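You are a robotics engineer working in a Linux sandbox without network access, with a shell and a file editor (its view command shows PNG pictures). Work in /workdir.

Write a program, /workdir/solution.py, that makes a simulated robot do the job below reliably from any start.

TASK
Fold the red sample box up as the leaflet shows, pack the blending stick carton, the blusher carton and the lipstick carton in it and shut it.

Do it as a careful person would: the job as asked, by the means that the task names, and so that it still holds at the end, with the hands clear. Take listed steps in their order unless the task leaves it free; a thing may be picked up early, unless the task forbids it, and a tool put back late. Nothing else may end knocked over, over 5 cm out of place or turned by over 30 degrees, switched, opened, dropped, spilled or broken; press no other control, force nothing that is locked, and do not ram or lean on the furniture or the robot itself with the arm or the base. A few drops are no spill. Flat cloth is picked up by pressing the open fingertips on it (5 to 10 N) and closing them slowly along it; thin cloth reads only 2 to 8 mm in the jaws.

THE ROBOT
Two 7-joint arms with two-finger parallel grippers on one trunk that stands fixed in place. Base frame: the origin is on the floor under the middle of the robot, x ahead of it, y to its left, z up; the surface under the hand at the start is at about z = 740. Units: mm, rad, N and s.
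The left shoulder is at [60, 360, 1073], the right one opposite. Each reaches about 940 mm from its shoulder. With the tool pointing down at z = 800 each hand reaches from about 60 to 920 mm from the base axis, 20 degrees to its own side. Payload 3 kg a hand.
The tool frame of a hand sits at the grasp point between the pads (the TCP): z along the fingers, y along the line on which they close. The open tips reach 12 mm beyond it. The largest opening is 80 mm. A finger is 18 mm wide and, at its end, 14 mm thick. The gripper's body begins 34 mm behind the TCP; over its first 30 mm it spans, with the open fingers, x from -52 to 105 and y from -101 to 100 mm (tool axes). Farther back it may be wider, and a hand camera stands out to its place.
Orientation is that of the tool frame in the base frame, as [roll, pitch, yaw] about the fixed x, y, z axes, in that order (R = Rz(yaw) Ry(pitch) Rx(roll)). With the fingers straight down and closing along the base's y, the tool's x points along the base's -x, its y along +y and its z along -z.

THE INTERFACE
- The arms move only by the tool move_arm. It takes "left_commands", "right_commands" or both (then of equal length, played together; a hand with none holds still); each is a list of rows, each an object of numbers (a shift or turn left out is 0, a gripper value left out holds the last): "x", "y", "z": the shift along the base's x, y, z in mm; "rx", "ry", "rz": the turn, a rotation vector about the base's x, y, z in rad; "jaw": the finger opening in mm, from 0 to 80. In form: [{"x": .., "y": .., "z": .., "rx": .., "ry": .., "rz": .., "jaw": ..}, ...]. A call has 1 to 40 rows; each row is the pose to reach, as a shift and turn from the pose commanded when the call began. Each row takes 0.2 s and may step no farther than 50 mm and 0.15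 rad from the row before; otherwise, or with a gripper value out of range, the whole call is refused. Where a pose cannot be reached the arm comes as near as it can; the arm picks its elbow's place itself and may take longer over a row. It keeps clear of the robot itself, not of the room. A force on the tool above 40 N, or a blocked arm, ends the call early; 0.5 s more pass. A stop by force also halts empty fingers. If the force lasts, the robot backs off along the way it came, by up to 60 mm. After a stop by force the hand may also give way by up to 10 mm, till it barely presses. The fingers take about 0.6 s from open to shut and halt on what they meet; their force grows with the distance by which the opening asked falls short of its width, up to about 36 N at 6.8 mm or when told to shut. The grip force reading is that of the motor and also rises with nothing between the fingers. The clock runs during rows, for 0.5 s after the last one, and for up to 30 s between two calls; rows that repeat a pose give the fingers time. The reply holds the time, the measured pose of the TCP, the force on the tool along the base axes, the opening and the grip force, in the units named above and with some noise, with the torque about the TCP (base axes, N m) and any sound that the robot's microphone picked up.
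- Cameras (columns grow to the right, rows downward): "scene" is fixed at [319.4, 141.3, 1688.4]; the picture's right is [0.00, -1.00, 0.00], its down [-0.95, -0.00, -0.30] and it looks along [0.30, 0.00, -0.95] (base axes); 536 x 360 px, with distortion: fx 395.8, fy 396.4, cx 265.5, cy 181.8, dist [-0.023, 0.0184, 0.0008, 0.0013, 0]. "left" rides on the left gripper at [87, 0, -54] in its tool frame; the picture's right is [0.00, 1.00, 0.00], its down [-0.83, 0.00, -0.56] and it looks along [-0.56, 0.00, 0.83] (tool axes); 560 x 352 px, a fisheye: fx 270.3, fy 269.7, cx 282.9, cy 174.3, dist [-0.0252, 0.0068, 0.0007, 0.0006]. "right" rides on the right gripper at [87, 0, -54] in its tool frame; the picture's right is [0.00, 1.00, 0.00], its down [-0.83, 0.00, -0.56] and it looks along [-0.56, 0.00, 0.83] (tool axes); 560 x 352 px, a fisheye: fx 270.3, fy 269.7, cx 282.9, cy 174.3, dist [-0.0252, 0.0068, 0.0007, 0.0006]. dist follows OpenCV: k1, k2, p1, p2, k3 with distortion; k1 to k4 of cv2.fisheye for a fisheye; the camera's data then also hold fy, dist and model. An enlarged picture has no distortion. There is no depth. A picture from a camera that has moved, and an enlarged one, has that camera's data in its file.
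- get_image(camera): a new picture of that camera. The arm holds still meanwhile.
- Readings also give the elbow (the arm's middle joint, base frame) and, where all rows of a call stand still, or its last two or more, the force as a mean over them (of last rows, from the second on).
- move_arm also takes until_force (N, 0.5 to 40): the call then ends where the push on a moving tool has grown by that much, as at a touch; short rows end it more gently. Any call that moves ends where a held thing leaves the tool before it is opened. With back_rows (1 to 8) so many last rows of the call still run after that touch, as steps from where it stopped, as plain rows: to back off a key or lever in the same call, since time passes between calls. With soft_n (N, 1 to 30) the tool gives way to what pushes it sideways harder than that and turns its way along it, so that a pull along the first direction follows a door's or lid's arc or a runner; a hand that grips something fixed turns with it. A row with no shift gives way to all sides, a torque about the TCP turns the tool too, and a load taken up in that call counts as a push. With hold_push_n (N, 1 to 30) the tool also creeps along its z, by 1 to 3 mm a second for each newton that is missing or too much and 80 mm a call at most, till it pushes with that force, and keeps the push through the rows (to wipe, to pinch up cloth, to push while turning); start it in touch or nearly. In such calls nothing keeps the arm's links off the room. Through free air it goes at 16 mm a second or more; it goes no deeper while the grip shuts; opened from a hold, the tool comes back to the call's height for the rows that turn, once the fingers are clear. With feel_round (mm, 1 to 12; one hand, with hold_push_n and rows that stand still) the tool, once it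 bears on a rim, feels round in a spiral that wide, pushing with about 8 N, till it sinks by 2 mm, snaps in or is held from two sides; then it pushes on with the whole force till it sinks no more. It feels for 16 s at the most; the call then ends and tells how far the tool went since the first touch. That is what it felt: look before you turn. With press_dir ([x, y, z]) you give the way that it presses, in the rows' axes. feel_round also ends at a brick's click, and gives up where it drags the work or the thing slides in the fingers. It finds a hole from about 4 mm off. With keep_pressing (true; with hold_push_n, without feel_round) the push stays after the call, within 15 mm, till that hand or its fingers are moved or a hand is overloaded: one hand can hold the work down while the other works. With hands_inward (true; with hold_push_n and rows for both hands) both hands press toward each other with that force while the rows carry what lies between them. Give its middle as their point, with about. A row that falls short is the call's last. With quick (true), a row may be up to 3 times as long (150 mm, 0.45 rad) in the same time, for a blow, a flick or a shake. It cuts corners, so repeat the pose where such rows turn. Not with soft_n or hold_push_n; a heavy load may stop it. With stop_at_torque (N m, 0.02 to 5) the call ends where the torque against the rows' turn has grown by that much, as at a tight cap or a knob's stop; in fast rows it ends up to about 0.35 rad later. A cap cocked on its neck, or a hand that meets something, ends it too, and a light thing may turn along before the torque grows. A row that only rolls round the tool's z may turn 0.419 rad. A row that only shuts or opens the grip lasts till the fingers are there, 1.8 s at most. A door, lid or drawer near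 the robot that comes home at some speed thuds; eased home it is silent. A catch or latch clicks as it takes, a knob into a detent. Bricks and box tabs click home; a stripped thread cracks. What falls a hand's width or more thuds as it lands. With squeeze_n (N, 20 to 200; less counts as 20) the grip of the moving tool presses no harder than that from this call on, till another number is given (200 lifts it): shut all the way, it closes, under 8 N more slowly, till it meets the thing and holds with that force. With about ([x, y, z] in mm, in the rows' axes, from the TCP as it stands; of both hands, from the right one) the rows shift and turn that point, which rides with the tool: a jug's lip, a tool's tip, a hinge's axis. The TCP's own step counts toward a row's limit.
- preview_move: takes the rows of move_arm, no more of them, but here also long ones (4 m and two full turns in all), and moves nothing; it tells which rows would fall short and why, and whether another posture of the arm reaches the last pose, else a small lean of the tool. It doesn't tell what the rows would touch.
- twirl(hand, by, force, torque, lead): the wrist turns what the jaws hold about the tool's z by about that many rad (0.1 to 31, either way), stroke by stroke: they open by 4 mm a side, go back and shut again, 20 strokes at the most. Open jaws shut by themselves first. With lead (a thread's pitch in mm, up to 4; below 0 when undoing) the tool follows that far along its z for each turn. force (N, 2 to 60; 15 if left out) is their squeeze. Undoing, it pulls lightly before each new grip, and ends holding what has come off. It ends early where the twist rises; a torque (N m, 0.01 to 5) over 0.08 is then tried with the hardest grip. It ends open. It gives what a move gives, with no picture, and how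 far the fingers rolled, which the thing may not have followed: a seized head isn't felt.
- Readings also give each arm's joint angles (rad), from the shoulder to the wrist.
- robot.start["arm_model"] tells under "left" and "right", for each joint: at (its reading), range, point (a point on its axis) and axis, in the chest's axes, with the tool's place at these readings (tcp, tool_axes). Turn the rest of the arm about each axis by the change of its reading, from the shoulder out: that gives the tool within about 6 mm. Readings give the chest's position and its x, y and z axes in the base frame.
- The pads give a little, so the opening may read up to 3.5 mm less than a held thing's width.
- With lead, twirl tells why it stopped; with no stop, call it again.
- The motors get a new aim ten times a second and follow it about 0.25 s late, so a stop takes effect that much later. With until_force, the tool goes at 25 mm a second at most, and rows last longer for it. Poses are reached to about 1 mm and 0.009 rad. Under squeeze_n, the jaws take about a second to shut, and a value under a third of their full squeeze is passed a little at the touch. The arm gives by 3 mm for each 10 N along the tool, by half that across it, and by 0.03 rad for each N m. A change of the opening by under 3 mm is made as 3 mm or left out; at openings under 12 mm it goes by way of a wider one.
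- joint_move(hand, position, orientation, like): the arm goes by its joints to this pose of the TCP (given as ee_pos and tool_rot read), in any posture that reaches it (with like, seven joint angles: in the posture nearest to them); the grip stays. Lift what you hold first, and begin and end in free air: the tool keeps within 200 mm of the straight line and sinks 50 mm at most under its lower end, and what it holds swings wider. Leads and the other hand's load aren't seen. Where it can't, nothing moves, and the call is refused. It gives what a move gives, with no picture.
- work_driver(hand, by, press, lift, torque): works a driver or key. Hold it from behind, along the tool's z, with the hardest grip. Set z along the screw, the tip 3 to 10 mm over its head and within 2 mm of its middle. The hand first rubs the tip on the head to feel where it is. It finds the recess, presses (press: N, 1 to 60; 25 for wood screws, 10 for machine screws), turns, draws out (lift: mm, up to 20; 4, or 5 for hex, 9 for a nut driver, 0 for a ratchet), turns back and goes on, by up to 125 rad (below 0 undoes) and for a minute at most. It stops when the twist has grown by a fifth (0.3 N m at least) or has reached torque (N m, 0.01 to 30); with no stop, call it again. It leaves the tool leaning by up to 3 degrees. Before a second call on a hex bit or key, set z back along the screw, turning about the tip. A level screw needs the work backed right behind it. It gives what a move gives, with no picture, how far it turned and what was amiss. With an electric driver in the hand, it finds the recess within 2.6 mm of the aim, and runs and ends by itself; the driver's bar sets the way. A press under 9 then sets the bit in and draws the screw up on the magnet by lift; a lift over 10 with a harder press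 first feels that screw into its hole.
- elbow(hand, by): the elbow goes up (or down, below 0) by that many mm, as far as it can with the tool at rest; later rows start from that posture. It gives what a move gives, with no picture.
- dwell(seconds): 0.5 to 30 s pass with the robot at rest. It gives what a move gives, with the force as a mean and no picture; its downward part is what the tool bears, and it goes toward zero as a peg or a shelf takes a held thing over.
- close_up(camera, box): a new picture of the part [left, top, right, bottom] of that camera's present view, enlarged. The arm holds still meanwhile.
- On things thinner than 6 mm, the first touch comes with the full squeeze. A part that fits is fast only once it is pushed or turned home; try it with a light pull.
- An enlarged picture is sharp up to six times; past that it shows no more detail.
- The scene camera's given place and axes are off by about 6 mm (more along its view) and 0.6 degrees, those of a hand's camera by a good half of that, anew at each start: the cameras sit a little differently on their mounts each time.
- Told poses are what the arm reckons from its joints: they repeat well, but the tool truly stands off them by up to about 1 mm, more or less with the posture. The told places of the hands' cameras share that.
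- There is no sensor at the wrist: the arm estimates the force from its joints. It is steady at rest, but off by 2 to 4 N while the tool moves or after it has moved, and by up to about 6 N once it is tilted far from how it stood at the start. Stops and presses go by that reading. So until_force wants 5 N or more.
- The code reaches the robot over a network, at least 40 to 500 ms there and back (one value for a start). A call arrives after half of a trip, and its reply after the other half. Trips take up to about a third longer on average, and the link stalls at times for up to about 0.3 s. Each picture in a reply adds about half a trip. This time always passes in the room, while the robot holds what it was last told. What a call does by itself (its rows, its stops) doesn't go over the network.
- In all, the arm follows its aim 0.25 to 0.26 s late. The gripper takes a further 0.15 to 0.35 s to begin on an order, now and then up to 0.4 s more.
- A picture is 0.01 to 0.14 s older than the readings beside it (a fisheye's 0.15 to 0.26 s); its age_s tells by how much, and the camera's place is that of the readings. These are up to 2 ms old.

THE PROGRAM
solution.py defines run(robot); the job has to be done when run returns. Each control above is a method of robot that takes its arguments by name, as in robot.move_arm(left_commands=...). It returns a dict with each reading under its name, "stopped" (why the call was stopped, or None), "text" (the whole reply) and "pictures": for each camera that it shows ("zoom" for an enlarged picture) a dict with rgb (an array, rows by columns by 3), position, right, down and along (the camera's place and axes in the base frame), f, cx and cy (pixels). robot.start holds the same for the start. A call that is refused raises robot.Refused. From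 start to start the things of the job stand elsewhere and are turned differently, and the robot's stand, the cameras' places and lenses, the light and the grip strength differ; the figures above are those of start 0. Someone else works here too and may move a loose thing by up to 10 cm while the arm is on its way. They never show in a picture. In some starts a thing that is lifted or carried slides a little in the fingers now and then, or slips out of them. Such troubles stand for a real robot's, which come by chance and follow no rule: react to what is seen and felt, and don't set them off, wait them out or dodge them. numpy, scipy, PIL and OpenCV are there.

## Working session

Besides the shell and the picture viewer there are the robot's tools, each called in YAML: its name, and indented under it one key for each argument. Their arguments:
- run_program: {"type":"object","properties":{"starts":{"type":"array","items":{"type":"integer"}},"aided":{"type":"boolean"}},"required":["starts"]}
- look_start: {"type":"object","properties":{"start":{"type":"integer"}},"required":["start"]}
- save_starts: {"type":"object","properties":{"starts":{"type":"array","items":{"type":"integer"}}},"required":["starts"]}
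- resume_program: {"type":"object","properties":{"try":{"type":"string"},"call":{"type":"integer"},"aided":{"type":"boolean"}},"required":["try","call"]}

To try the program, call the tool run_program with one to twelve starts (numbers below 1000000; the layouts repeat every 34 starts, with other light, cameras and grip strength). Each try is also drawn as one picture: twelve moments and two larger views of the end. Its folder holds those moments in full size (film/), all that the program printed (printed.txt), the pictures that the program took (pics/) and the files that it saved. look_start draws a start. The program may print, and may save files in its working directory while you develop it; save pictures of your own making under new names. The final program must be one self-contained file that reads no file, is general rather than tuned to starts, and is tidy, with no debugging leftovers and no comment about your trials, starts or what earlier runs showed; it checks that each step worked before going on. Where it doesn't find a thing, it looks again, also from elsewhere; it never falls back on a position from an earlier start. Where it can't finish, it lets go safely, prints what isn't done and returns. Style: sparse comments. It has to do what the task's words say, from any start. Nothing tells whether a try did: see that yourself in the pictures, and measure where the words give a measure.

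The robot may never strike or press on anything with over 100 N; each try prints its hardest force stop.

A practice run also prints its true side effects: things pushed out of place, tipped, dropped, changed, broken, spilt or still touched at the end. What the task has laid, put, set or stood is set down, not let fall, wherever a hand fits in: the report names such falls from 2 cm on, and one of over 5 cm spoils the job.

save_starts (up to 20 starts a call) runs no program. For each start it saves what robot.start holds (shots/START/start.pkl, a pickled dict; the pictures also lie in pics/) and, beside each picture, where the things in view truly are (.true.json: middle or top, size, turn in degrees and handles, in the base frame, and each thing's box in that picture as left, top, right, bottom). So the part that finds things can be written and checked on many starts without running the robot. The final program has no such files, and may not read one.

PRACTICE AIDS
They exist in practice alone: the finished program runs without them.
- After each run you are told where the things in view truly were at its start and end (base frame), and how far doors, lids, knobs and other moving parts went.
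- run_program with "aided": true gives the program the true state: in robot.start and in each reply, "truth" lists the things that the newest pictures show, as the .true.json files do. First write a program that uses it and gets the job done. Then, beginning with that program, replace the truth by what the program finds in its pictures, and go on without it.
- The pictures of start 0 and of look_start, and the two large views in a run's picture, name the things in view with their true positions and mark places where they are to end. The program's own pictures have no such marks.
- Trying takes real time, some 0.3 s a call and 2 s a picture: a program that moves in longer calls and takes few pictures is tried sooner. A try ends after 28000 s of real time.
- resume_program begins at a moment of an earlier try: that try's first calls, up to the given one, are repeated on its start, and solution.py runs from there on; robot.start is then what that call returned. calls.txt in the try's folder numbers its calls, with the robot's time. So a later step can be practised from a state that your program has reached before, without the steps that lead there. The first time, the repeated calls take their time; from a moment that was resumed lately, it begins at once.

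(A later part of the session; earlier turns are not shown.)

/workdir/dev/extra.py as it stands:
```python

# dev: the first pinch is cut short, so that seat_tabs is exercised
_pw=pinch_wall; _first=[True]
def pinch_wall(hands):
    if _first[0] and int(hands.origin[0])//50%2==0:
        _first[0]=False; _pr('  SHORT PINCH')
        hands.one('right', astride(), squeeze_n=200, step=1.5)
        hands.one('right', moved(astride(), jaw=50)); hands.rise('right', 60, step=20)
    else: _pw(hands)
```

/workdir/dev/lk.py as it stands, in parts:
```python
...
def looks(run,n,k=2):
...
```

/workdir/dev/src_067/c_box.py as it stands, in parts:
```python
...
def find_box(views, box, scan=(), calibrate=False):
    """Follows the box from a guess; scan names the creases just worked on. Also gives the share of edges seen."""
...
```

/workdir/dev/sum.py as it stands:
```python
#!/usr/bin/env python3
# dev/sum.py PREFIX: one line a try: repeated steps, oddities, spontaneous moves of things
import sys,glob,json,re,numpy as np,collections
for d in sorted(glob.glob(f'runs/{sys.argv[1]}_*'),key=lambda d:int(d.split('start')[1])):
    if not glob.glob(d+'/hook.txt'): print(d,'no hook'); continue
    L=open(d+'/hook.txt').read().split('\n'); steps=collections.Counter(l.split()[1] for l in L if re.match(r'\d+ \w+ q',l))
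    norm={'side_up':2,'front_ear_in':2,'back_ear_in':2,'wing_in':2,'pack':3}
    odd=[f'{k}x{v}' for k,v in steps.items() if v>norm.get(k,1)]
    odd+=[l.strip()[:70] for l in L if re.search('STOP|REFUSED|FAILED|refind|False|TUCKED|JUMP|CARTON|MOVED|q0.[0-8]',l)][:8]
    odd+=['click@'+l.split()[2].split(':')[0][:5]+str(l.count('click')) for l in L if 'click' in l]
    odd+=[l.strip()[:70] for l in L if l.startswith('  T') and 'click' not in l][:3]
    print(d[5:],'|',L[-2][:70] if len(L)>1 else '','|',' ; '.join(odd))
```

run_program:
  starts: [3441,3443,13,3454,3462,3424]
  aided: true

```text
start 3441: the program ran to its end; ended at 674 s after 393 calls; force stops 2, the hardest at 43 N; side effects: none; picture: runs/070_start3441/film.png
truly, at the start (base frame, mm): red sample box middle [608.0, -89.0, 741.0], turned -78.0 degrees; blending stick carton middle [620.0, 241.0, 750.0], turned -70.0 degrees; red sample box inside top [610.0, -88.0, 743.0], turned -78.0 degrees; blusher carton middle [590.0, -381.0, 749.0], turned 86.0 degrees; lipstick carton middle [706.0, -313.0, 751.0], turned 180.0 degrees; red sample box left front ear middle [506.0, 4.0, 741.0], turned to -0.0 degrees (shut 90.0, open 0.0); red sample box left side middle [584.0, 22.0, 741.0], turned to 0.0 degrees (shut 90.0, open 0.0); red sample box left back ear middle [660.0, 38.0, 741.0], turned to 0.0 degrees (shut 90.0, open 0.0); red sample box wall top middle [508.0, -111.0, 741.0], turned to -0.0 degrees (shut 90.0, open 0.0); red sample box front wall middle [532.0, -105.0, 741.0], turned to -0.0 degrees (shut 90.0, open 0.0); red sample box inner wall middle [484.0, -116.0, 741.0], turned to 0.0 degrees (shut 90.0, open 0.0); red sample box right front ear middle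 [554.0, -216.0, 741.0], turned to -0.0 degrees (shut 90.0, open 0.0); red sample box back wall middle [685.0, -72.0, 741.0], turned to -0.0 degrees (shut 90.0, open 0.0); red sample box left lid wing middle [736.0, 45.0, 741.0], turned to 0.0 degrees (shut 90.0, open 0.0); red sample box right side middle [633.0, -199.0, 741.0], turned to 0.0 degrees (shut 90.0, open 0.0); gold applicator head middle [607.0, 344.0, 762.0], turned -78.0 degrees
truly, at the end (base frame, mm): red sample box middle [535.0, -55.0, 742.0], turned 3.0 degrees; blending stick carton middle [637.0, 244.0, 750.0], turned -90.0 degrees; red sample box inside top [535.0, -53.0, 743.0], turned 3.0 degrees; blusher carton middle [618.0, -351.0, 749.0], turned 0.0 degrees; lipstick carton middle [706.0, -313.0, 751.0], turned 180.0 degrees; red sample box inner wall middle [539.0, -126.0, 790.0], turned to 39.4 degrees (shut 90.0, open 0.0); red sample box wall top middle [540.0, -143.0, 773.0], turned to 59.4 degrees (shut 90.0, open 0.0); red sample box front wall middle [539.0, -127.0, 756.0], turned to 40.8 degrees (shut 90.0, open 0.0); red sample box left front ear middle [473.0, -113.0, 764.0], turned to 87.2 degrees (shut 90.0, open 0.0); red sample box right front ear middle [605.0, -104.0, 766.0], turned to 90.2 degrees (shut 90.0, open 0.0); red sample box lid flap middle [523.0, 165.0, 742.0], turned to 0.1 degrees (shut 90.0, open 0.0); red sample box left side middle [443.0, -60.0, 763.0], turned to 87.3 degrees (shut 90.0, open 0.0); red sample box lid middle [527.0, 96.0, 742.0], turned to -0.1 degrees (shut 90.0, open 0.0); red sample box right side middle [629.0, -49.0, 763.0], turned to 84.0 degrees (shut 90.0, open 0.0); red sample box right back ear middle [625.0, 28.0, 763.0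], turned to -2.3 degrees (shut 90.0, open 0.0); red sample box left back ear middle [434.0, 17.0, 763.0], turned to -10.5 degrees (shut 90.0, open 0.0)
truly, parts that move: red sample box left front ear turns from 90 (shut) to 0 (open) degrees: -0 at the start, -31 to 157.2 on the way, 87.2 at the end; red sample box left side turns from 90 (shut) to 0 (open) degrees: 0 at the start, -0.7 to 147.3 on the way, 87.3 at the end; red sample box left back ear turns from 90 (shut) to 0 (open) degrees: 0 at the start, -31 to 0.2 on the way, -10.5 at the end; red sample box wall top turns from 90 (shut) to 0 (open) degrees: -0 at the start, -0 to 98.1 on the way, 59.4 at the end; red sample box front wall turns from 90 (shut) to 0 (open) degrees: -0 at the start, -0.1 to 91.1 on the way, 40.8 at the end; red sample box inner wall turns from 90 (shut) to 0 (open) degrees: 0 at the start, 0 to 108.5 on the way, 39.4 at the end; red sample box right front ear turns from 90 (shut) to 0 (open) degrees: -0 at the start, -15.7 to 157.5 on the way, 90.2 at the end; red sample box back wall turns from 90 (shut) to 0 (open) degrees: -0 at the start, -0.5 to 2.2 on the way, 0 at the end
Not done: fold the box, pack the cartons, shut the box (the front wall would not stay in place).

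start 3443: the program ran to its end; ended at 1392 s after 780 calls; force stops 0; side effects: none; picture: runs/070_start3443/film.png
truly, at the start (base frame, mm): red sample box middle [590.0, -2.0, 741.0], turned 111.0 degrees; blending stick carton middle [518.0, 234.0, 750.0], turned -41.0 degrees; red sample box inside top [588.0, -3.0, 743.0], turned 111.0 degrees; blusher carton middle [420.0, -310.0, 749.0], turned -70.0 degrees; lipstick carton middle [579.0, -214.0, 751.0], turned 150.0 degrees; red sample box right side middle [549.0, 103.0, 741.0], turned to 0.0 degrees (shut 90.0, open 0.0); red sample box right back ear middle [476.0, 75.0, 741.0], turned to 0.0 degrees (shut 90.0, open 0.0); red sample box left lid wing middle [483.0, -153.0, 741.0], turned to 0.0 degrees (shut 90.0, open 0.0); red sample box left back ear middle [558.0, -135.0, 741.0], turned to 0.0 degrees (shut 90.0, open 0.0); red sample box right front ear middle [624.0, 132.0, 741.0], turned to -0.0 degrees (shut 90.0, open 0.0); red sample box right lid wing middle [409.0, 38.0, 741.0], turned to 0.0 degrees (shut 90.0, open 0.0); red sample box back wall middle [517.0, -30.0, 741.0], turned to -0.0 degrees (shut 90.0, open 0.0); red sample box left side middle [631.0, -108.0, 741.0], turned to 0.0 degrees (shut 90.0, open 0.0); red sample box lid middle [449.0, -57.0, 741.0], turned to -0.0 degrees (shut 90.0, open 0.0); red sample box front wall middle [663.0, 26.0, 741.0], turned to -0.0 degrees (shut 90.0, open 0.0); red sample box lid flap middle [385.0, -82.0, 741.0], turned to 0.0 degrees (shut 90.0, open 0.0)
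truly, at the end (base frame, mm): red sample box inside top [425.0, -70.0, 743.0], turned -3.0 degrees; red sample box wall top middle [423.0, -125.0, 785.0], turned to 81.8 degrees (shut 90.0, open 0.0); red sample box lid flap middle [423.0, -117.0, 767.0], turned to 86.5 degrees (shut 90.0, open 0.0); red sample box front wall middle [423.0, -128.0, 763.0], turned to 89.4 degrees (shut 90.0, open 0.0); red sample box inner wall middle [423.0, -121.0, 764.0], turned to 97.2 degrees (shut 90.0, open 0.0); red sample box lid middle [426.0, -64.0, 784.0], turned to 93.0 degrees (shut 90.0, open 0.0); red sample box left lid wing middle [340.0, -63.0, 769.0], turned to 95.2 degrees (shut 90.0, open 0.0); red sample box right side middle [517.0, -76.0, 763.0], turned to 89.4 degrees (shut 90.0, open 0.0); red sample box left side middle [334.0, -67.0, 763.0], turned to 89.5 degrees (shut 90.0, open 0.0); red sample box back wall middle [428.0, -14.0, 763.0], turned to 87.1 degrees (shut 90.0, open 0.0); gold applicator head middle [507.0, 394.0, 762.0], turned -78.0 degrees; gold applicator head middle [588.0, 397.0, 762.0], turned -96.0 degrees; gold applicator head middle [505.0, 458.0, 762.0], turned -91.0 degrees; gold applicator head middle [592.0, 459.0, 762.0], turned -100.0 degrees
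truly, parts that move: red sample box right side turns from 90 (shut) to 0 (open) degrees: 0 at the start, 0 to 146.5 on the way, 89.4 at the end; red sample box right back ear turns from 90 (shut) to 0 (open) degrees: 0 at the start, -27.9 to 154.8 on the way, 90.1 at the end; red sample box left lid wing turns from 90 (shut) to 0 (open) degrees: 0 at the start, 0 to 160.3 on the way, 95.2 at the end; red sample box left back ear turns from 90 (shut) to 0 (open) degrees: 0 at the start, -27.9 to 159.7 on the way, 89.3 at the end; red sample box right front ear turns from 90 (shut) to 0 (open) degrees: -0 at the start, -27.9 to 159.3 on the way, 89.5 at the end; red sample box right lid wing turns from 90 (shut) to 0 (open) degrees: 0 at the start, 0 to 162.3 on the way, 96.3 at the end; red sample box back wall turns from 90 (shut) to 0 (open) degrees: -0 at the start, -0.5 to 90.6 on the way, 87.1 at the end; red sample box left side turns from 90 (shut) to 0 (open) degrees: 0 at the start, -0.4 to 146.4 on the way, 89.5 at the end

start 13: the program ran to its end; ended at 1135 s after 741 calls; force stops 0; side effects: none; picture: runs/070_start13/film.png
truly, at the start (base frame, mm): red sample box middle [695.0, -40.0, 741.0], turned 56.0 degrees; blending stick carton middle [689.0, 195.0, 750.0], turned -35.0 degrees; red sample box inside top [693.0, -39.0, 743.0], turned 56.0 degrees; blusher carton middle [760.0, -243.0, 749.0], turned -130.0 degrees; lipstick carton middle [639.0, -346.0, 751.0], turned -36.0 degrees; gold applicator head middle [657.0, 294.0, 762.0], turned -78.0 degrees; red sample box right lid wing middle [625.0, 131.0, 741.0], turned to 0.0 degrees (shut 90.0, open 0.0); gold applicator head middle [655.0, 359.0, 762.0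], turned -91.0 degrees; red sample box lid flap middle [513.0, 84.0, 741.0], turned to 0.0 degrees (shut 90.0, open 0.0); gold applicator head middle [738.0, 297.0, 762.0], turned -96.0 degrees; red sample box right back ear middle [694.0, 97.0, 741.0], turned to 0.0 degrees (shut 90.0, open 0.0); red sample box lid middle [570.0, 45.0, 741.0], turned to -0.0 degrees (shut 90.0, open 0.0); gold applicator head middle [742.0, 359.0, 762.0], turned -100.0 degrees; red sample box left front ear middle [698.0, -178.0, 741.0], turned to -0.0 degrees (shut 90.0, open 0.0); red sample box back wall middle [630.0, 4.0, 741.0], turned to -0.0 degrees (shut 90.0, open 0.0); red sample box left side middle [631.0, -133.0, 741.0], turned to 0.0 degrees (shut 90.0, open 0.0)
truly, at the end (base frame, mm): red sample box middle [588.0, -136.0, 741.0], turned -2.0 degrees; red sample box inside top [588.0, -134.0, 743.0], turned -2.0 degrees; red sample box wall top middle [586.0, -189.0, 785.0], turned to 80.4 degrees (shut 90.0, open 0.0); red sample box front wall middle [586.0, -192.0, 763.0], turned to 89.4 degrees (shut 90.0, open 0.0); red sample box inner wall middle [586.0, -185.0, 765.0], turned to 98.5 degrees (shut 90.0, open 0.0); red sample box lid middle [588.0, -130.0, 782.0], turned to 93.4 degrees (shut 90.0, open 0.0); red sample box left side middle [496.0, -132.0, 763.0], turned to 89.4 degrees (shut 90.0, open 0.0); red sample box right side middle [680.0, -139.0, 763.0], turned to 89.4 degrees (shut 90.0, open 0.0); red sample box back wall middle [590.0, -79.0, 763.0], turned to 89.3 degrees (shut 90.0, open 0.0); gold applicator head middle [657.0, 294.0, 762.0], turned -78.0 degrees; gold applicator head middle [738.0, 297.0, 762.0], turned -96.0 degrees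; gold applicator head middle [655.0, 359.0, 762.0], turned -91.0 degrees; gold applicator head middle [742.0, 359.0, 762.0], turned -100.0 degrees; red cap middle [615.0, 454.0, 752.0], turned 0.0 degrees
truly, parts that move: red sample box right lid wing turns from 90 (shut) to 0 (open) degrees: 0 at the start, 0 to 158.7 on the way, 94 at the end; red sample box lid flap turns from 90 (shut) to 0 (open) degrees: 0 at the start, 0 to 107.8 on the way, 86.7 at the end; red sample box right back ear turns from 90 (shut) to 0 (open) degrees: 0 at the start, -24.6 to 153.1 on the way, 89.5 at the end; red sample box lid turns from 90 (shut) to 0 (open) degrees: -0 at the start, -3.2 to 93.4 on the way, 93.4 at the end; red sample box left front ear turns from 90 (shut) to 0 (open) degrees: -0 at the start, -26.7 to 156.7 on the way, 89.5 at the end; red sample box back wall turns from 90 (shut) to 0 (open) degrees: -0 at the start, -0.5 to 90.6 on the way, 89.3 at the end; red sample box left side turns from 90 (shut) to 0 (open) degrees: 0 at the start, -0.2 to 145.6 on the way, 89.4 at the end; red sample box left back ear turns from 90 (shut) to 0 (open) degrees: 0 at the start, -26.7 to 158.8 on the way, 89.5 at the end

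start 3454: the program ran to its end; ended at 1182 s after 690 calls; force stops 0; side effects: none; picture: runs/070_start3454/film.png
truly, at the start (base frame, mm): red sample box middle [598.0, -60.0, 741.0], turned -78.0 degrees; blending stick carton middle [652.0, 233.0, 750.0], turned 21.0 degrees; red sample box inside top [600.0, -60.0, 743.0], turned -78.0 degrees; blusher carton middle [592.0, -286.0, 749.0], turned -71.0 degrees; lipstick carton middle [685.0, -331.0, 751.0], turned -150.0 degrees; gold applicator head middle [557.0, 294.0, 762.0], turned -78.0 degrees; gold applicator head middle [638.0, 297.0, 762.0], turned -96.0 degrees; red sample box left back ear middle [651.0, 66.0, 741.0], turned to 0.0 degrees (shut 90.0, open 0.0); red sample box left side middle [575.0, 51.0, 741.0], turned to 0.0 degrees (shut 90.0, open 0.0); red sample box right front ear middle [543.0, -187.0, 741.0], turned to -0.0 degrees (shut 90.0, open 0.0); red sample box right side middle [621.0, -171.0, 741.0], turned to 0.0 degrees (shut 90.0, open 0.0); red sample box left lid wing middle [728.0, 72.0, 741.0], turned to 0.0 degrees (shut 90.0, open 0.0); red sample box left front ear middle [496.0, 34.0, 741.0], turned to -0.0 degrees (shut 90.0, open 0.0); gold applicator head middle [555.0, 358.0, 762.0], turned -91.0 degrees; gold applicator head middle [642.0, 359.0, 762.0], turned -100.0 degrees; red sample box right back ear middle [697.0, -155.0, 741.0], turned to 0.0 degrees (shut 90.0, open 0.0)
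truly, at the end (base frame, mm): red sample box middle [482.0, -129.0, 741.0], turned -2.0 degrees; red sample box inside top [482.0, -127.0, 743.0], turned -2.0 degrees; red sample box wall top middle [480.0, -182.0, 785.0], turned to 81.1 degrees (shut 90.0, open 0.0); red sample box lid flap middle [480.0, -174.0, 767.0], turned to 86.1 degrees (shut 90.0, open 0.0); red sample box front wall middle [479.0, -185.0, 763.0], turned to 89.4 degrees (shut 90.0, open 0.0); red sample box inner wall middle [480.0, -178.0, 764.0], turned to 97.9 degrees (shut 90.0, open 0.0); red sample box lid middle [482.0, -122.0, 784.0], turned to 93.3 degrees (shut 90.0, open 0.0); red sample box left side middle [390.0, -125.0, 763.0], turned to 89.4 degrees (shut 90.0, open 0.0); red sample box right side middle [573.0, -132.0, 763.0], turned to 89.4 degrees (shut 90.0, open 0.0); red sample box back wall middle [484.0, -71.0, 763.0], turned to 87.1 degrees (shut 90.0, open 0.0); gold applicator head middle [557.0, 294.0, 762.0], turned -78.0 degrees; gold applicator head middle [638.0, 297.0, 762.0], turned -96.0 degrees; gold applicator head middle [555.0, 358.0, 762.0], turned -91.0 degrees; gold applicator head middle [642.0, 359.0, 762.0], turned -100.0 degrees; red cap middle [515.0, 454.0, 752.0], turned 0.0 degrees; red cap middle [569.0, 453.0, 752.0], turned 0.0 degrees
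truly, parts that move: red sample box left back ear turns from 90 (shut) to 0 (open) degrees: 0 at the start, -27.9 to 157.9 on the way, 89.3 at the end; red sample box left side turns from 90 (shut) to 0 (open) degrees: 0 at the start, -0.8 to 146.5 on the way, 89.4 at the end; red sample box right front ear turns from 90 (shut) to 0 (open) degrees: -0 at the start, -26.1 to 156.4 on the way, 89.5 at the end; red sample box right side turns from 90 (shut) to 0 (open) degrees: 0 at the start, 0 to 145.4 on the way, 89.4 at the end; red sample box left lid wing turns from 90 (shut) to 0 (open) degrees: 0 at the start, 0 to 161.8 on the way, 96.1 at the end; red sample box left front ear turns from 90 (shut) to 0 (open) degrees: -0 at the start, -27.9 to 159.8 on the way, 89.5 at the end; red sample box right back ear turns from 90 (shut) to 0 (open) degrees: 0 at the start, -26 to 155.3 on the way, 89.3 at the end; red sample box front wall turns from 90 (shut) to 0 (open) degrees: -0 at the start, -0.1 to 90.8 on the way, 89.4 at the end

start 3462: the program ran to its end; ended at 147 s after 87 calls; force stops 0; side effects: none; picture: runs/070_start3462/film.png
truly, at the start (base frame, mm): red sample box middle [695.0, -213.0, 741.0], turned 5.0 degrees; blending stick carton middle [576.0, 107.0, 750.0], turned 166.0 degrees; red sample box inside top [695.0, -211.0, 743.0], turned 5.0 degrees; blusher carton middle [512.0, -379.0, 749.0], turned -143.0 degrees; lipstick carton middle [496.0, -245.0, 751.0], turned -45.0 degrees; red sample box lid flap middle [678.0, 6.0, 741.0], turned to 0.0 degrees (shut 90.0, open 0.0); gold applicator head middle [688.0, 297.0, 762.0], turned -96.0 degrees; gold applicator head middle [607.0, 294.0, 762.0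], turned -78.0 degrees; red sample box lid middle [683.0, -62.0, 741.0], turned to -0.0 degrees (shut 90.0, open 0.0); red sample box left lid wing middle [581.0, -68.0, 741.0], turned to 0.0 degrees (shut 90.0, open 0.0); gold applicator head middle [692.0, 359.0, 762.0], turned -100.0 degrees; red sample box right lid wing middle [785.0, -52.0, 741.0], turned to 0.0 degrees (shut 90.0, open 0.0); gold applicator head middle [605.0, 358.0, 762.0], turned -91.0 degrees; red sample box left front ear middle [589.0, -302.0, 741.0], turned to -0.0 degrees (shut 90.0, open 0.0); red sample box back wall middle [689.0, -135.0, 741.0], turned to -0.0 degrees (shut 90.0, open 0.0); red sample box left back ear middle [577.0, -145.0, 741.0], turned to 0.0 degrees (shut 90.0, open 0.0)
truly, at the end (base frame, mm): red sample box middle [695.0, -213.0, 741.0], turned 5.0 degrees; blending stick carton middle [645.0, 192.0, 750.0], turned 91.0 degrees; red sample box inside top [695.0, -211.0, 743.0], turned 5.0 degrees; blusher carton middle [609.0, -422.0, 749.0], turned -91.0 degrees; lipstick carton middle [496.0, -245.0, 751.0], turned -45.0 degrees; red sample box left side middle [583.0, -222.0, 741.0], turned to 0.0 degrees (shut 90.0, open 0.0); red sample box left front ear middle [589.0, -302.0, 741.0], turned to -0.0 degrees (shut 90.0, open 0.0); red sample box left back ear middle [577.0, -145.0, 741.0], turned to 0.0 degrees (shut 90.0, open 0.0); red sample box left lid wing middle [581.0, -68.0, 741.0], turned to 0.0 degrees (shut 90.0, open 0.0); red sample box front wall middle [702.0, -291.0, 741.0], turned to -0.0 degrees (shut 90.0, open 0.0); red sample box wall top middle [704.0, -316.0, 741.0], turned to -0.0 degrees (shut 90.0, open 0.0); red sample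 box inner wall middle [706.0, -340.0, 741.0], turned to 0.0 degrees (shut 90.0, open 0.0); red sample box back wall middle [689.0, -135.0, 741.0], turned to -0.0 degrees (shut 90.0, open 0.0); red sample box lid middle [683.0, -62.0, 741.0], turned to -0.0 degrees (shut 90.0, open 0.0); red cap middle [565.0, 454.0, 752.0], turned 0.0 degrees; gold applicator head middle [605.0, 358.0, 762.0], turned -91.0 degrees
truly, parts that move: red sample box lid flap turns from 90 (shut) to 0 (open) degrees: 0 at the start, 0 to 0 on the way, 0 at the end; red sample box lid turns from 90 (shut) to 0 (open) degrees: -0 at the start, -0 to -0 on the way, -0 at the end; red sample box left lid wing turns from 90 (shut) to 0 (open) degrees: 0 at the start, 0 to 0 on the way, 0 at the end; red sample box right lid wing turns from 90 (shut) to 0 (open) degrees: 0 at the start, 0 to 0 on the way, 0 at the end; red sample box left front ear turns from 90 (shut) to 0 (open) degrees: -0 at the start, -0 to -0 on the way, -0 at the end; red sample box back wall turns from 90 (shut) to 0 (open) degrees: -0 at the start, -0 to -0 on the way, -0 at the end; red sample box left back ear turns from 90 (shut) to 0 (open) degrees: 0 at the start, 0 to 0 on the way, 0 at the end; red sample box left side turns from 90 (shut) to 0 (open) degrees: 0 at the start, 0 to 0 on the way, 0 at the end
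Not done: fold the box, pack the cartons, shut the box (the lipstick carton could not be gripped).

start 3424: the program ran to its end; ended at 1410 s after 763 calls; force stops 0; side effects: none; picture: runs/070_start3424/film.png
truly, at the start (base frame, mm): red sample box middle [552.0, -77.0, 741.0], turned 139.0 degrees; blending stick carton middle [397.0, 124.0, 750.0], turned -147.0 degrees; red sample box inside top [551.0, -78.0, 743.0], turned 139.0 degrees; blusher carton middle [628.0, -266.0, 749.0], turned 110.0 degrees; lipstick carton middle [657.0, -391.0, 751.0], turned -64.0 degrees; red sample box right front ear middle [520.0, 58.0, 741.0], turned to -0.0 degrees (shut 90.0, open 0.0); red sample box right side middle [467.0, -2.0, 741.0], turned to 0.0 degrees (shut 90.0, open 0.0); red sample box right back ear middle [416.0, -61.0, 741.0], turned to 0.0 degrees (shut 90.0, open 0.0); red sample box front wall middle [604.0, -18.0, 741.0], turned to -0.0 degrees (shut 90.0, open 0.0); red sample box wall top middle [620.0, 1.0, 741.0], turned to -0.0 degrees (shut 90.0, open 0.0); red sample box inner wall middle [636.0, 19.0, 741.0], turned to 0.0 degrees (shut 90.0, open 0.0); red sample box back wall middle [500.0, -136.0, 741.0], turned to -0.0 degrees (shut 90.0, open 0.0); red sample box right lid wing middle [374.0, -125.0, 741.0], turned to 0.0 degrees (shut 90.0, open 0.0); red sample box lid middle [452.0, -191.0, 741.0], turned to -0.0 degrees (shut 90.0, open 0.0); red sample box left lid wing middle [528.0, -260.0, 741.0], turned to 0.0 degrees (shut 90.0, open 0.0); red sample box left front ear middle [690.0, -91.0, 741.0], turned to -0.0 degrees (shut 90.0, open 0.0)
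truly, at the end (base frame, mm): red sample box middle [427.0, -70.0, 741.0], turned -2.0 degrees; red sample box inside top [427.0, -69.0, 743.0], turned -2.0 degrees; red sample box wall top middle [425.0, -124.0, 785.0], turned to 81.7 degrees (shut 90.0, open 0.0); red sample box lid flap middle [425.0, -116.0, 767.0], turned to 86.3 degrees (shut 90.0, open 0.0); red sample box front wall middle [425.0, -127.0, 763.0], turned to 89.4 degrees (shut 90.0, open 0.0); red sample box inner wall middle [425.0, -120.0, 764.0], turned to 97.2 degrees (shut 90.0, open 0.0); red sample box lid middle [427.0, -63.0, 784.0], turned to 93.1 degrees (shut 90.0, open 0.0); red sample box left side middle [335.0, -67.0, 763.0], turned to 89.5 degrees (shut 90.0, open 0.0); red sample box right side middle [519.0, -74.0, 763.0], turned to 89.4 degrees (shut 90.0, open 0.0); red sample box back wall middle [429.0, -13.0, 763.0], turned to 87.1 degrees (shut 90.0, open 0.0); gold applicator head middle [507.0, 294.0, 762.0], turned -78.0 degrees; gold applicator head middle [588.0, 297.0, 762.0], turned -96.0 degrees; gold applicator head middle [505.0, 358.0, 762.0], turned -91.0 degrees; gold applicator head middle [592.0, 359.0, 762.0], turned -100.0 degrees; red cap middle [465.0, 453.0, 752.0], turned 0.0 degrees; red cap middle [519.0, 452.0, 752.0], turned 0.0 degrees
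truly, parts that move: red sample box right front ear turns from 90 (shut) to 0 (open) degrees: -0 at the start, -26.7 to 156.8 on the way, 89.5 at the end; red sample box right side turns from 90 (shut) to 0 (open) degrees: 0 at the start, 0 to 145.6 on the way, 89.4 at the end; red sample box right back ear turns from 90 (shut) to 0 (open) degrees: 0 at the start, -26.7 to 155.6 on the way, 89.3 at the end; red sample box front wall turns from 90 (shut) to 0 (open) degrees: -0 at the start, -0 to 90.8 on the way, 89.4 at the end; red sample box wall top turns from 90 (shut) to 0 (open) degrees: -0 at the start, -0 to 98.7 on the way, 81.7 at the end; red sample box inner wall turns from 90 (shut) to 0 (open) degrees: 0 at the start, 0 to 107.1 on the way, 97.2 at the end; red sample box back wall turns from 90 (shut) to 0 (open) degrees: -0 at the start, -0.6 to 90.6 on the way, 87.1 at the end; red sample box right lid wing turns from 90 (shut) to 0 (open) degrees: 0 at the start, 0 to 160.3 on the way, 95.2 at the end
```

```bash
cd /workdir; rm dev/extra.py; python3 dev/sum.py 070; echo; tail -12 runs/070_start3441/hook.txt | cut -c1-170; echo; cat runs/070_start3462/hook.txt | cut -c1-200; grep -h -A4 "SHORT" runs/070_start{13,3443,3454,3424}/hook.txt | cut -c1-150; grep -h "flap" runs/070*/hook.txt | cut -c1-100; python3 - <<'EOF'
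import json
R=[json.loads(l) for l in open('runs/070_start3462/log.jsonl')]
for r in R[40:]: print(r['n'],r['tag'],r['control'][:4],[round(x) for x in r['right_ee_pos']],round(r['right_gripper_width']),r['stopped'])
EOF
```

```text
070_start13 | 741 shut_lid q0.98 (5,-9,-3) wt=72/80 bw=90 l=86/93 lf=58/87 | squarex7 ; start_back_wallx2 ; back_wall_upx2 ; 106 square q0.99 (28,-6,17) JUMP25 ; CARTON 691 fill blendin d19 q0.83 ; click@pinch2
070_start3424 | 762 shut_lid q0.99 (-3,-5,-2) wt=70/82 bw=89/87 l=86/93 | squarex8 ; start_back_wallx2 ; back_wall_upx2 ; REFUSED sweep_ear:805 it found no way there; nothing moved ; CARTON 712 fill blendin d18 q0.85 ; click@press2
070_start3441 | 392 roll_inner_wall q0.87 (5,21,3) fw=43/41 wt=27/59 iw=0/39 | clear_spacex2 ; squarex4 ; roll_inner_wallx3 ; STOP 343 roll_inner_wall:883 stopped in row 6 (right hand): the force  ; 350 roll_inner_wall q0.88 (3,17,3) fw=43/42 wt=29/57 iw=0/39 ; 350 refind ('blending stick', 'blusher', 'lipstick') ; 371 clear_space q0.88 (3,17,3) wt=28/57 iw=0/39 ; STOP 385 roll_inner_wall:883 stopped in row 7 (right hand): the force  ; 392 roll_inner_wall q0.87 (5,21,3) fw=43/41 wt=27/59 iw=0/39
070_start3443 | 779 shut_lid q0.99 (-2,-6,-362) wt=69/82 bw=88/87 l=87/93 | squarex8 ; start_back_wallx2 ; back_wall_upx2 ; 139 square q0.99 (24,-6,-332) JUMP17 ; REFUSED sweep_ear:805 it found no way there; nothing moved ; CARTON 729 fill blendin d17 q0.82 ; click@press2
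070_start3454 | 689 shut_lid q0.99 (1,-4,-2) wt=71/81 bw=89/87 l=86/93 | squarex5 ; start_back_wallx2 ; back_wall_upx2 ; REFUSED sweep_ear:805 it found no way there; nothing moved ; CARTON 639 fill blendin d20 q0.85 ; click@pinch2
070_start3462 | 49 put blusher True (-87,-209,90) err -1,-0,0 z0 | 

240 front_ear_in q0.98 (-0,5,1) lfe=93/90
258 start_front_wall q0.99 (1,5,2) fw=21/19
279 front_wall_up q0.97 (2,5,2) fw=53/50
303 crease_wall_top q0.98 (2,5,3) fw=45/43 wt=30/31
  SHORT PINCH
329 roll_inner_wall q0.93 (3,11,3) fw=54/52 wt=30/56 iw=0/57
  STOP 343 roll_inner_wall:883 stopped in row 6 (right hand): the force on the tool passed its limit 
350 roll_inner_wall q0.88 (3,17,3) fw=43/42 wt=29/57 iw=0/39
350 refind ('blending stick', 'blusher', 'lipstick')
371 clear_space q0.88 (3,17,3) wt=28/57 iw=0/39
  STOP 385 roll_inner_wall:883 stopped in row 7 (right hand): the force on the tool passed its limit 
392 roll_inner_wall q0.87 (5,21,3) fw=43/41 wt=27/59 iw=0/39

32 put blendin True (-50,405,-90) err 0,-0,-0 z0
49 put blusher True (-87,-209,90) err -1,-0,0 z0
  SHORT PINCH
365 roll_inner_wall q0.97 (-4,8,-356) fw=82/89
382 square q0.98 (-1,0,-359) fw=83/89
  T 388 press_front_wall:917 ['heard: click, click']
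394 seat_tabs q0.98 (-1,0,-359) fw=84/89
--
  SHORT PINCH
365 roll_inner_wall q0.97 (0,5,1) fw=86/89
  T 371 press_front_wall:917 ['heard: click, click']
377 seat_tabs q0.97 (0,6,1) fw=85/89
397 back_ear_in q0.98 (1,5,1) rbe=92
562 start_flap q0.99 (6,-4,-1) lf=28/24
587 flap_in q0.97 (5,-5,-1) lf=54/58
583 start_flap q0.98 (-1,-3,-1) wt=75/81 lf=28/26
608 flap_in q0.95 (-2,-3,-1) wt=74/81 lf=54/61
600 start_flap q0.98 (0,-2,-361) fw=83/89 wt=73/82 lf=28/25
625 flap_in q0.95 (-1,-3,-362) fw=83/89 wt=72/82 lf=54/61
510 start_flap q0.99 (2,-0,-1) lf=31/25
535 flap_in q0.96 (1,-2,-1) lf=55/60 rlw=103/96 llw=103/96
41 pick:1348 dwel [511, -378, 759] 49 None
42 lower:1366 move [511, -379, 798] 49 None
43 lower:1368 move [610, -422, 797] 49 None
44 lower:1371 move [609, -422, 760] 49 stopped in row 8 (right hand): the force on the tool changed by as much as was asked; the commanded pose now lies on the row's line, as far along as the tool got
45 put:1397 move [609, -422, 760] 55 None
46 put:1398 move [609, -422, 804] 55 None
47 put:1399 move [609, -422, 855] 80 None
48 put:1404 dwel [609, -422, 855] 80 None
49 put:1404 get_ [609, -422, 855] 80 None
50 lift:705 move [609, -421, 930] 80 None
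51 make_way:1324 move [609, -422, 930] 80 None
52 pick:1333 move [494, -245, 854] 47 None
53 pick:1334 dwel [494, -245, 854] 47 None
54 pick:1334 get_ [494, -245, 854] 47 None
55 lift:705 move [494, -246, 930] 47 None
56 make_way:1324 move [494, -245, 930] 47 None
57 pick:1333 move [494, -245, 855] 47 None
58 pick:1334 dwel [494, -246, 854] 47 None
59 pick:1334 get_ [494, -246, 854] 47 None
60 lift:705 move [494, -246, 929] 47 None
61 make_way:1324 move [494, -246, 930] 47 None
62 pick:1333 move [496, -245, 853] 47 None
63 pick:1334 dwel [496, -245, 854] 47 None
64 pick:1334 get_ [496, -245, 854] 47 None
65 lift:705 move [496, -246, 929] 47 None
66 make_way:1324 move [496, -246, 930] 47 None
67 pick:1333 move [493, -245, 854] 47 None
68 pick:1334 dwel [494, -246, 854] 47 None
69 pick:1334 get_ [494, -246, 854] 47 None
70 lift:705 move [494, -246, 930] 47 None
71 make_way:1324 move [494, -245, 930] 47 None
72 pick:1333 move [496, -245, 854] 47 None
73 pick:1334 dwel [496, -245, 854] 47 None
74 pick:1334 get_ [496, -245, 854] 47 None
75 lift:705 move [496, -246, 930] 47 None
76 make_way:1324 move [496, -245, 930] 47 None
77 pick:1333 move [494, -245, 854] 47 None
78 pick:1334 dwel [494, -245, 854] 47 None
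79 pick:1334 get_ [494, -245, 854] 47 None
80 lift:705 move [494, -246, 930] 47 None
81 make_way:1324 move [494, -246, 930] 47 None
82 pick:1333 move [495, -245, 854] 47 None
83 pick:1334 dwel [495, -246, 854] 47 None
84 pick:1334 get_ [495, -246, 854] 47 None
85 back_off:1176 move [495, -246, 854] 61 None
86 back_off:1178 move [496, -255, 914] 61 None
87 lift:705 move [496, -255, 930] 61 None
```

```bash
cd /workdir && grep -H "roll_inner_wall q.*fw=5" -B3 -A4 runs/05[6-9]*/hook.txt runs/06*/hook.txt | cut -c1-170; cat > /tmp/e.py <<'EOF'
exec(open('/workdir/dev/lk.py').read())
for s in (13,3424,3443,3454):
    run=f'070_start{s}'
    for l in open(f'/workdir/runs/{run}/hook.txt'):
        if re.match(r'\d+ (start_flap|flap_in) q',l):
            n=int(l.split()[0]); vs,st,prev,T=looks(run,n-1,3)
            o=f"{run} {l.split()[1]} true bw={T.get('bw',{}).get('now')} lf={T.get('lf',{}).get('now')}"
            for name,v in (('3',vs),('R+over',[vs[0],vs[2]])):
                b,q=find_box(v,prev['box'],['flap']); o+=f" | {name}: q{q:.2f} bw={b['back wall']:.1f} lf={b['flap']:.1f} w={b['wing+']:.0f}"
            print(o)
EOF
python3 /tmp/e.py
```

```text
runs/056_start50/hook.txt-325 square q0.98 (0,2,0)
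runs/056_start50/hook.txt-  STOP 339 roll_inner_wall:839 stopped in row 4 (right hand): the force on the tool passed its limit 
runs/056_start50/hook.txt-  MOVED 341 back_off:1101 red sam [434, -73, 741] [-1, 37, 0]
runs/056_start50/hook.txt:346 roll_inner_wall q0.94 (0,39,0) JUMP36 fw=50/49 wt=25/39
runs/056_start50/hook.txt-363 square q0.94 (1,10,-0) wt=26/39
runs/056_start50/hook.txt-  T 389 roll_inner_wall:847 ['heard: click, click']
runs/056_start50/hook.txt-398 roll_inner_wall q0.98 (1,11,-0) fw=85/89
runs/056_start50/hook.txt-418 back_ear_in q0.98 (1,11,-0) rbe=89
070_start13 start_flap true bw=13.4 lf=24.4 | 3: q0.99 bw=14.0 lf=27.7 w=96 | R+over: q0.98 bw=13.5 lf=27.0 w=96
070_start13 flap_in true bw=13.3 lf=58.4 | 3: q0.97 bw=17.9 lf=54.2 w=100 | R+over: q0.98 bw=13.9 lf=63.0 w=96
070_start3424 start_flap true bw=12.9 lf=25.7 | 3: q0.98 bw=13.4 lf=27.5 w=96 | R+over: q0.97 bw=12.4 lf=27.9 w=96
070_start3424 flap_in true bw=12.7 lf=61.2 | 3: q0.95 bw=17.9 lf=54.3 w=97 | R+over: q0.97 bw=13.5 lf=64.1 w=97
070_start3443 start_flap true bw=13.1 lf=25.3 | 3: q0.98 bw=14.0 lf=27.7 w=98 | R+over: q0.97 bw=13.2 lf=28.4 w=97
070_start3443 flap_in true bw=13.1 lf=60.6 | 3: q0.95 bw=18.3 lf=54.1 w=102 | R+over: q0.97 bw=14.1 lf=63.7 w=98
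070_start3454 start_flap true bw=13.7 lf=25.2 | 3: q0.99 bw=13.9 lf=30.6 w=98 | R+over: q0.98 bw=13.4 lf=32.8 w=98
070_start3454 flap_in true bw=13.4 lf=60.0 | 3: q0.96 bw=18.3 lf=54.8 w=103 | R+over: q0.98 bw=13.8 lf=64.7 w=98
```

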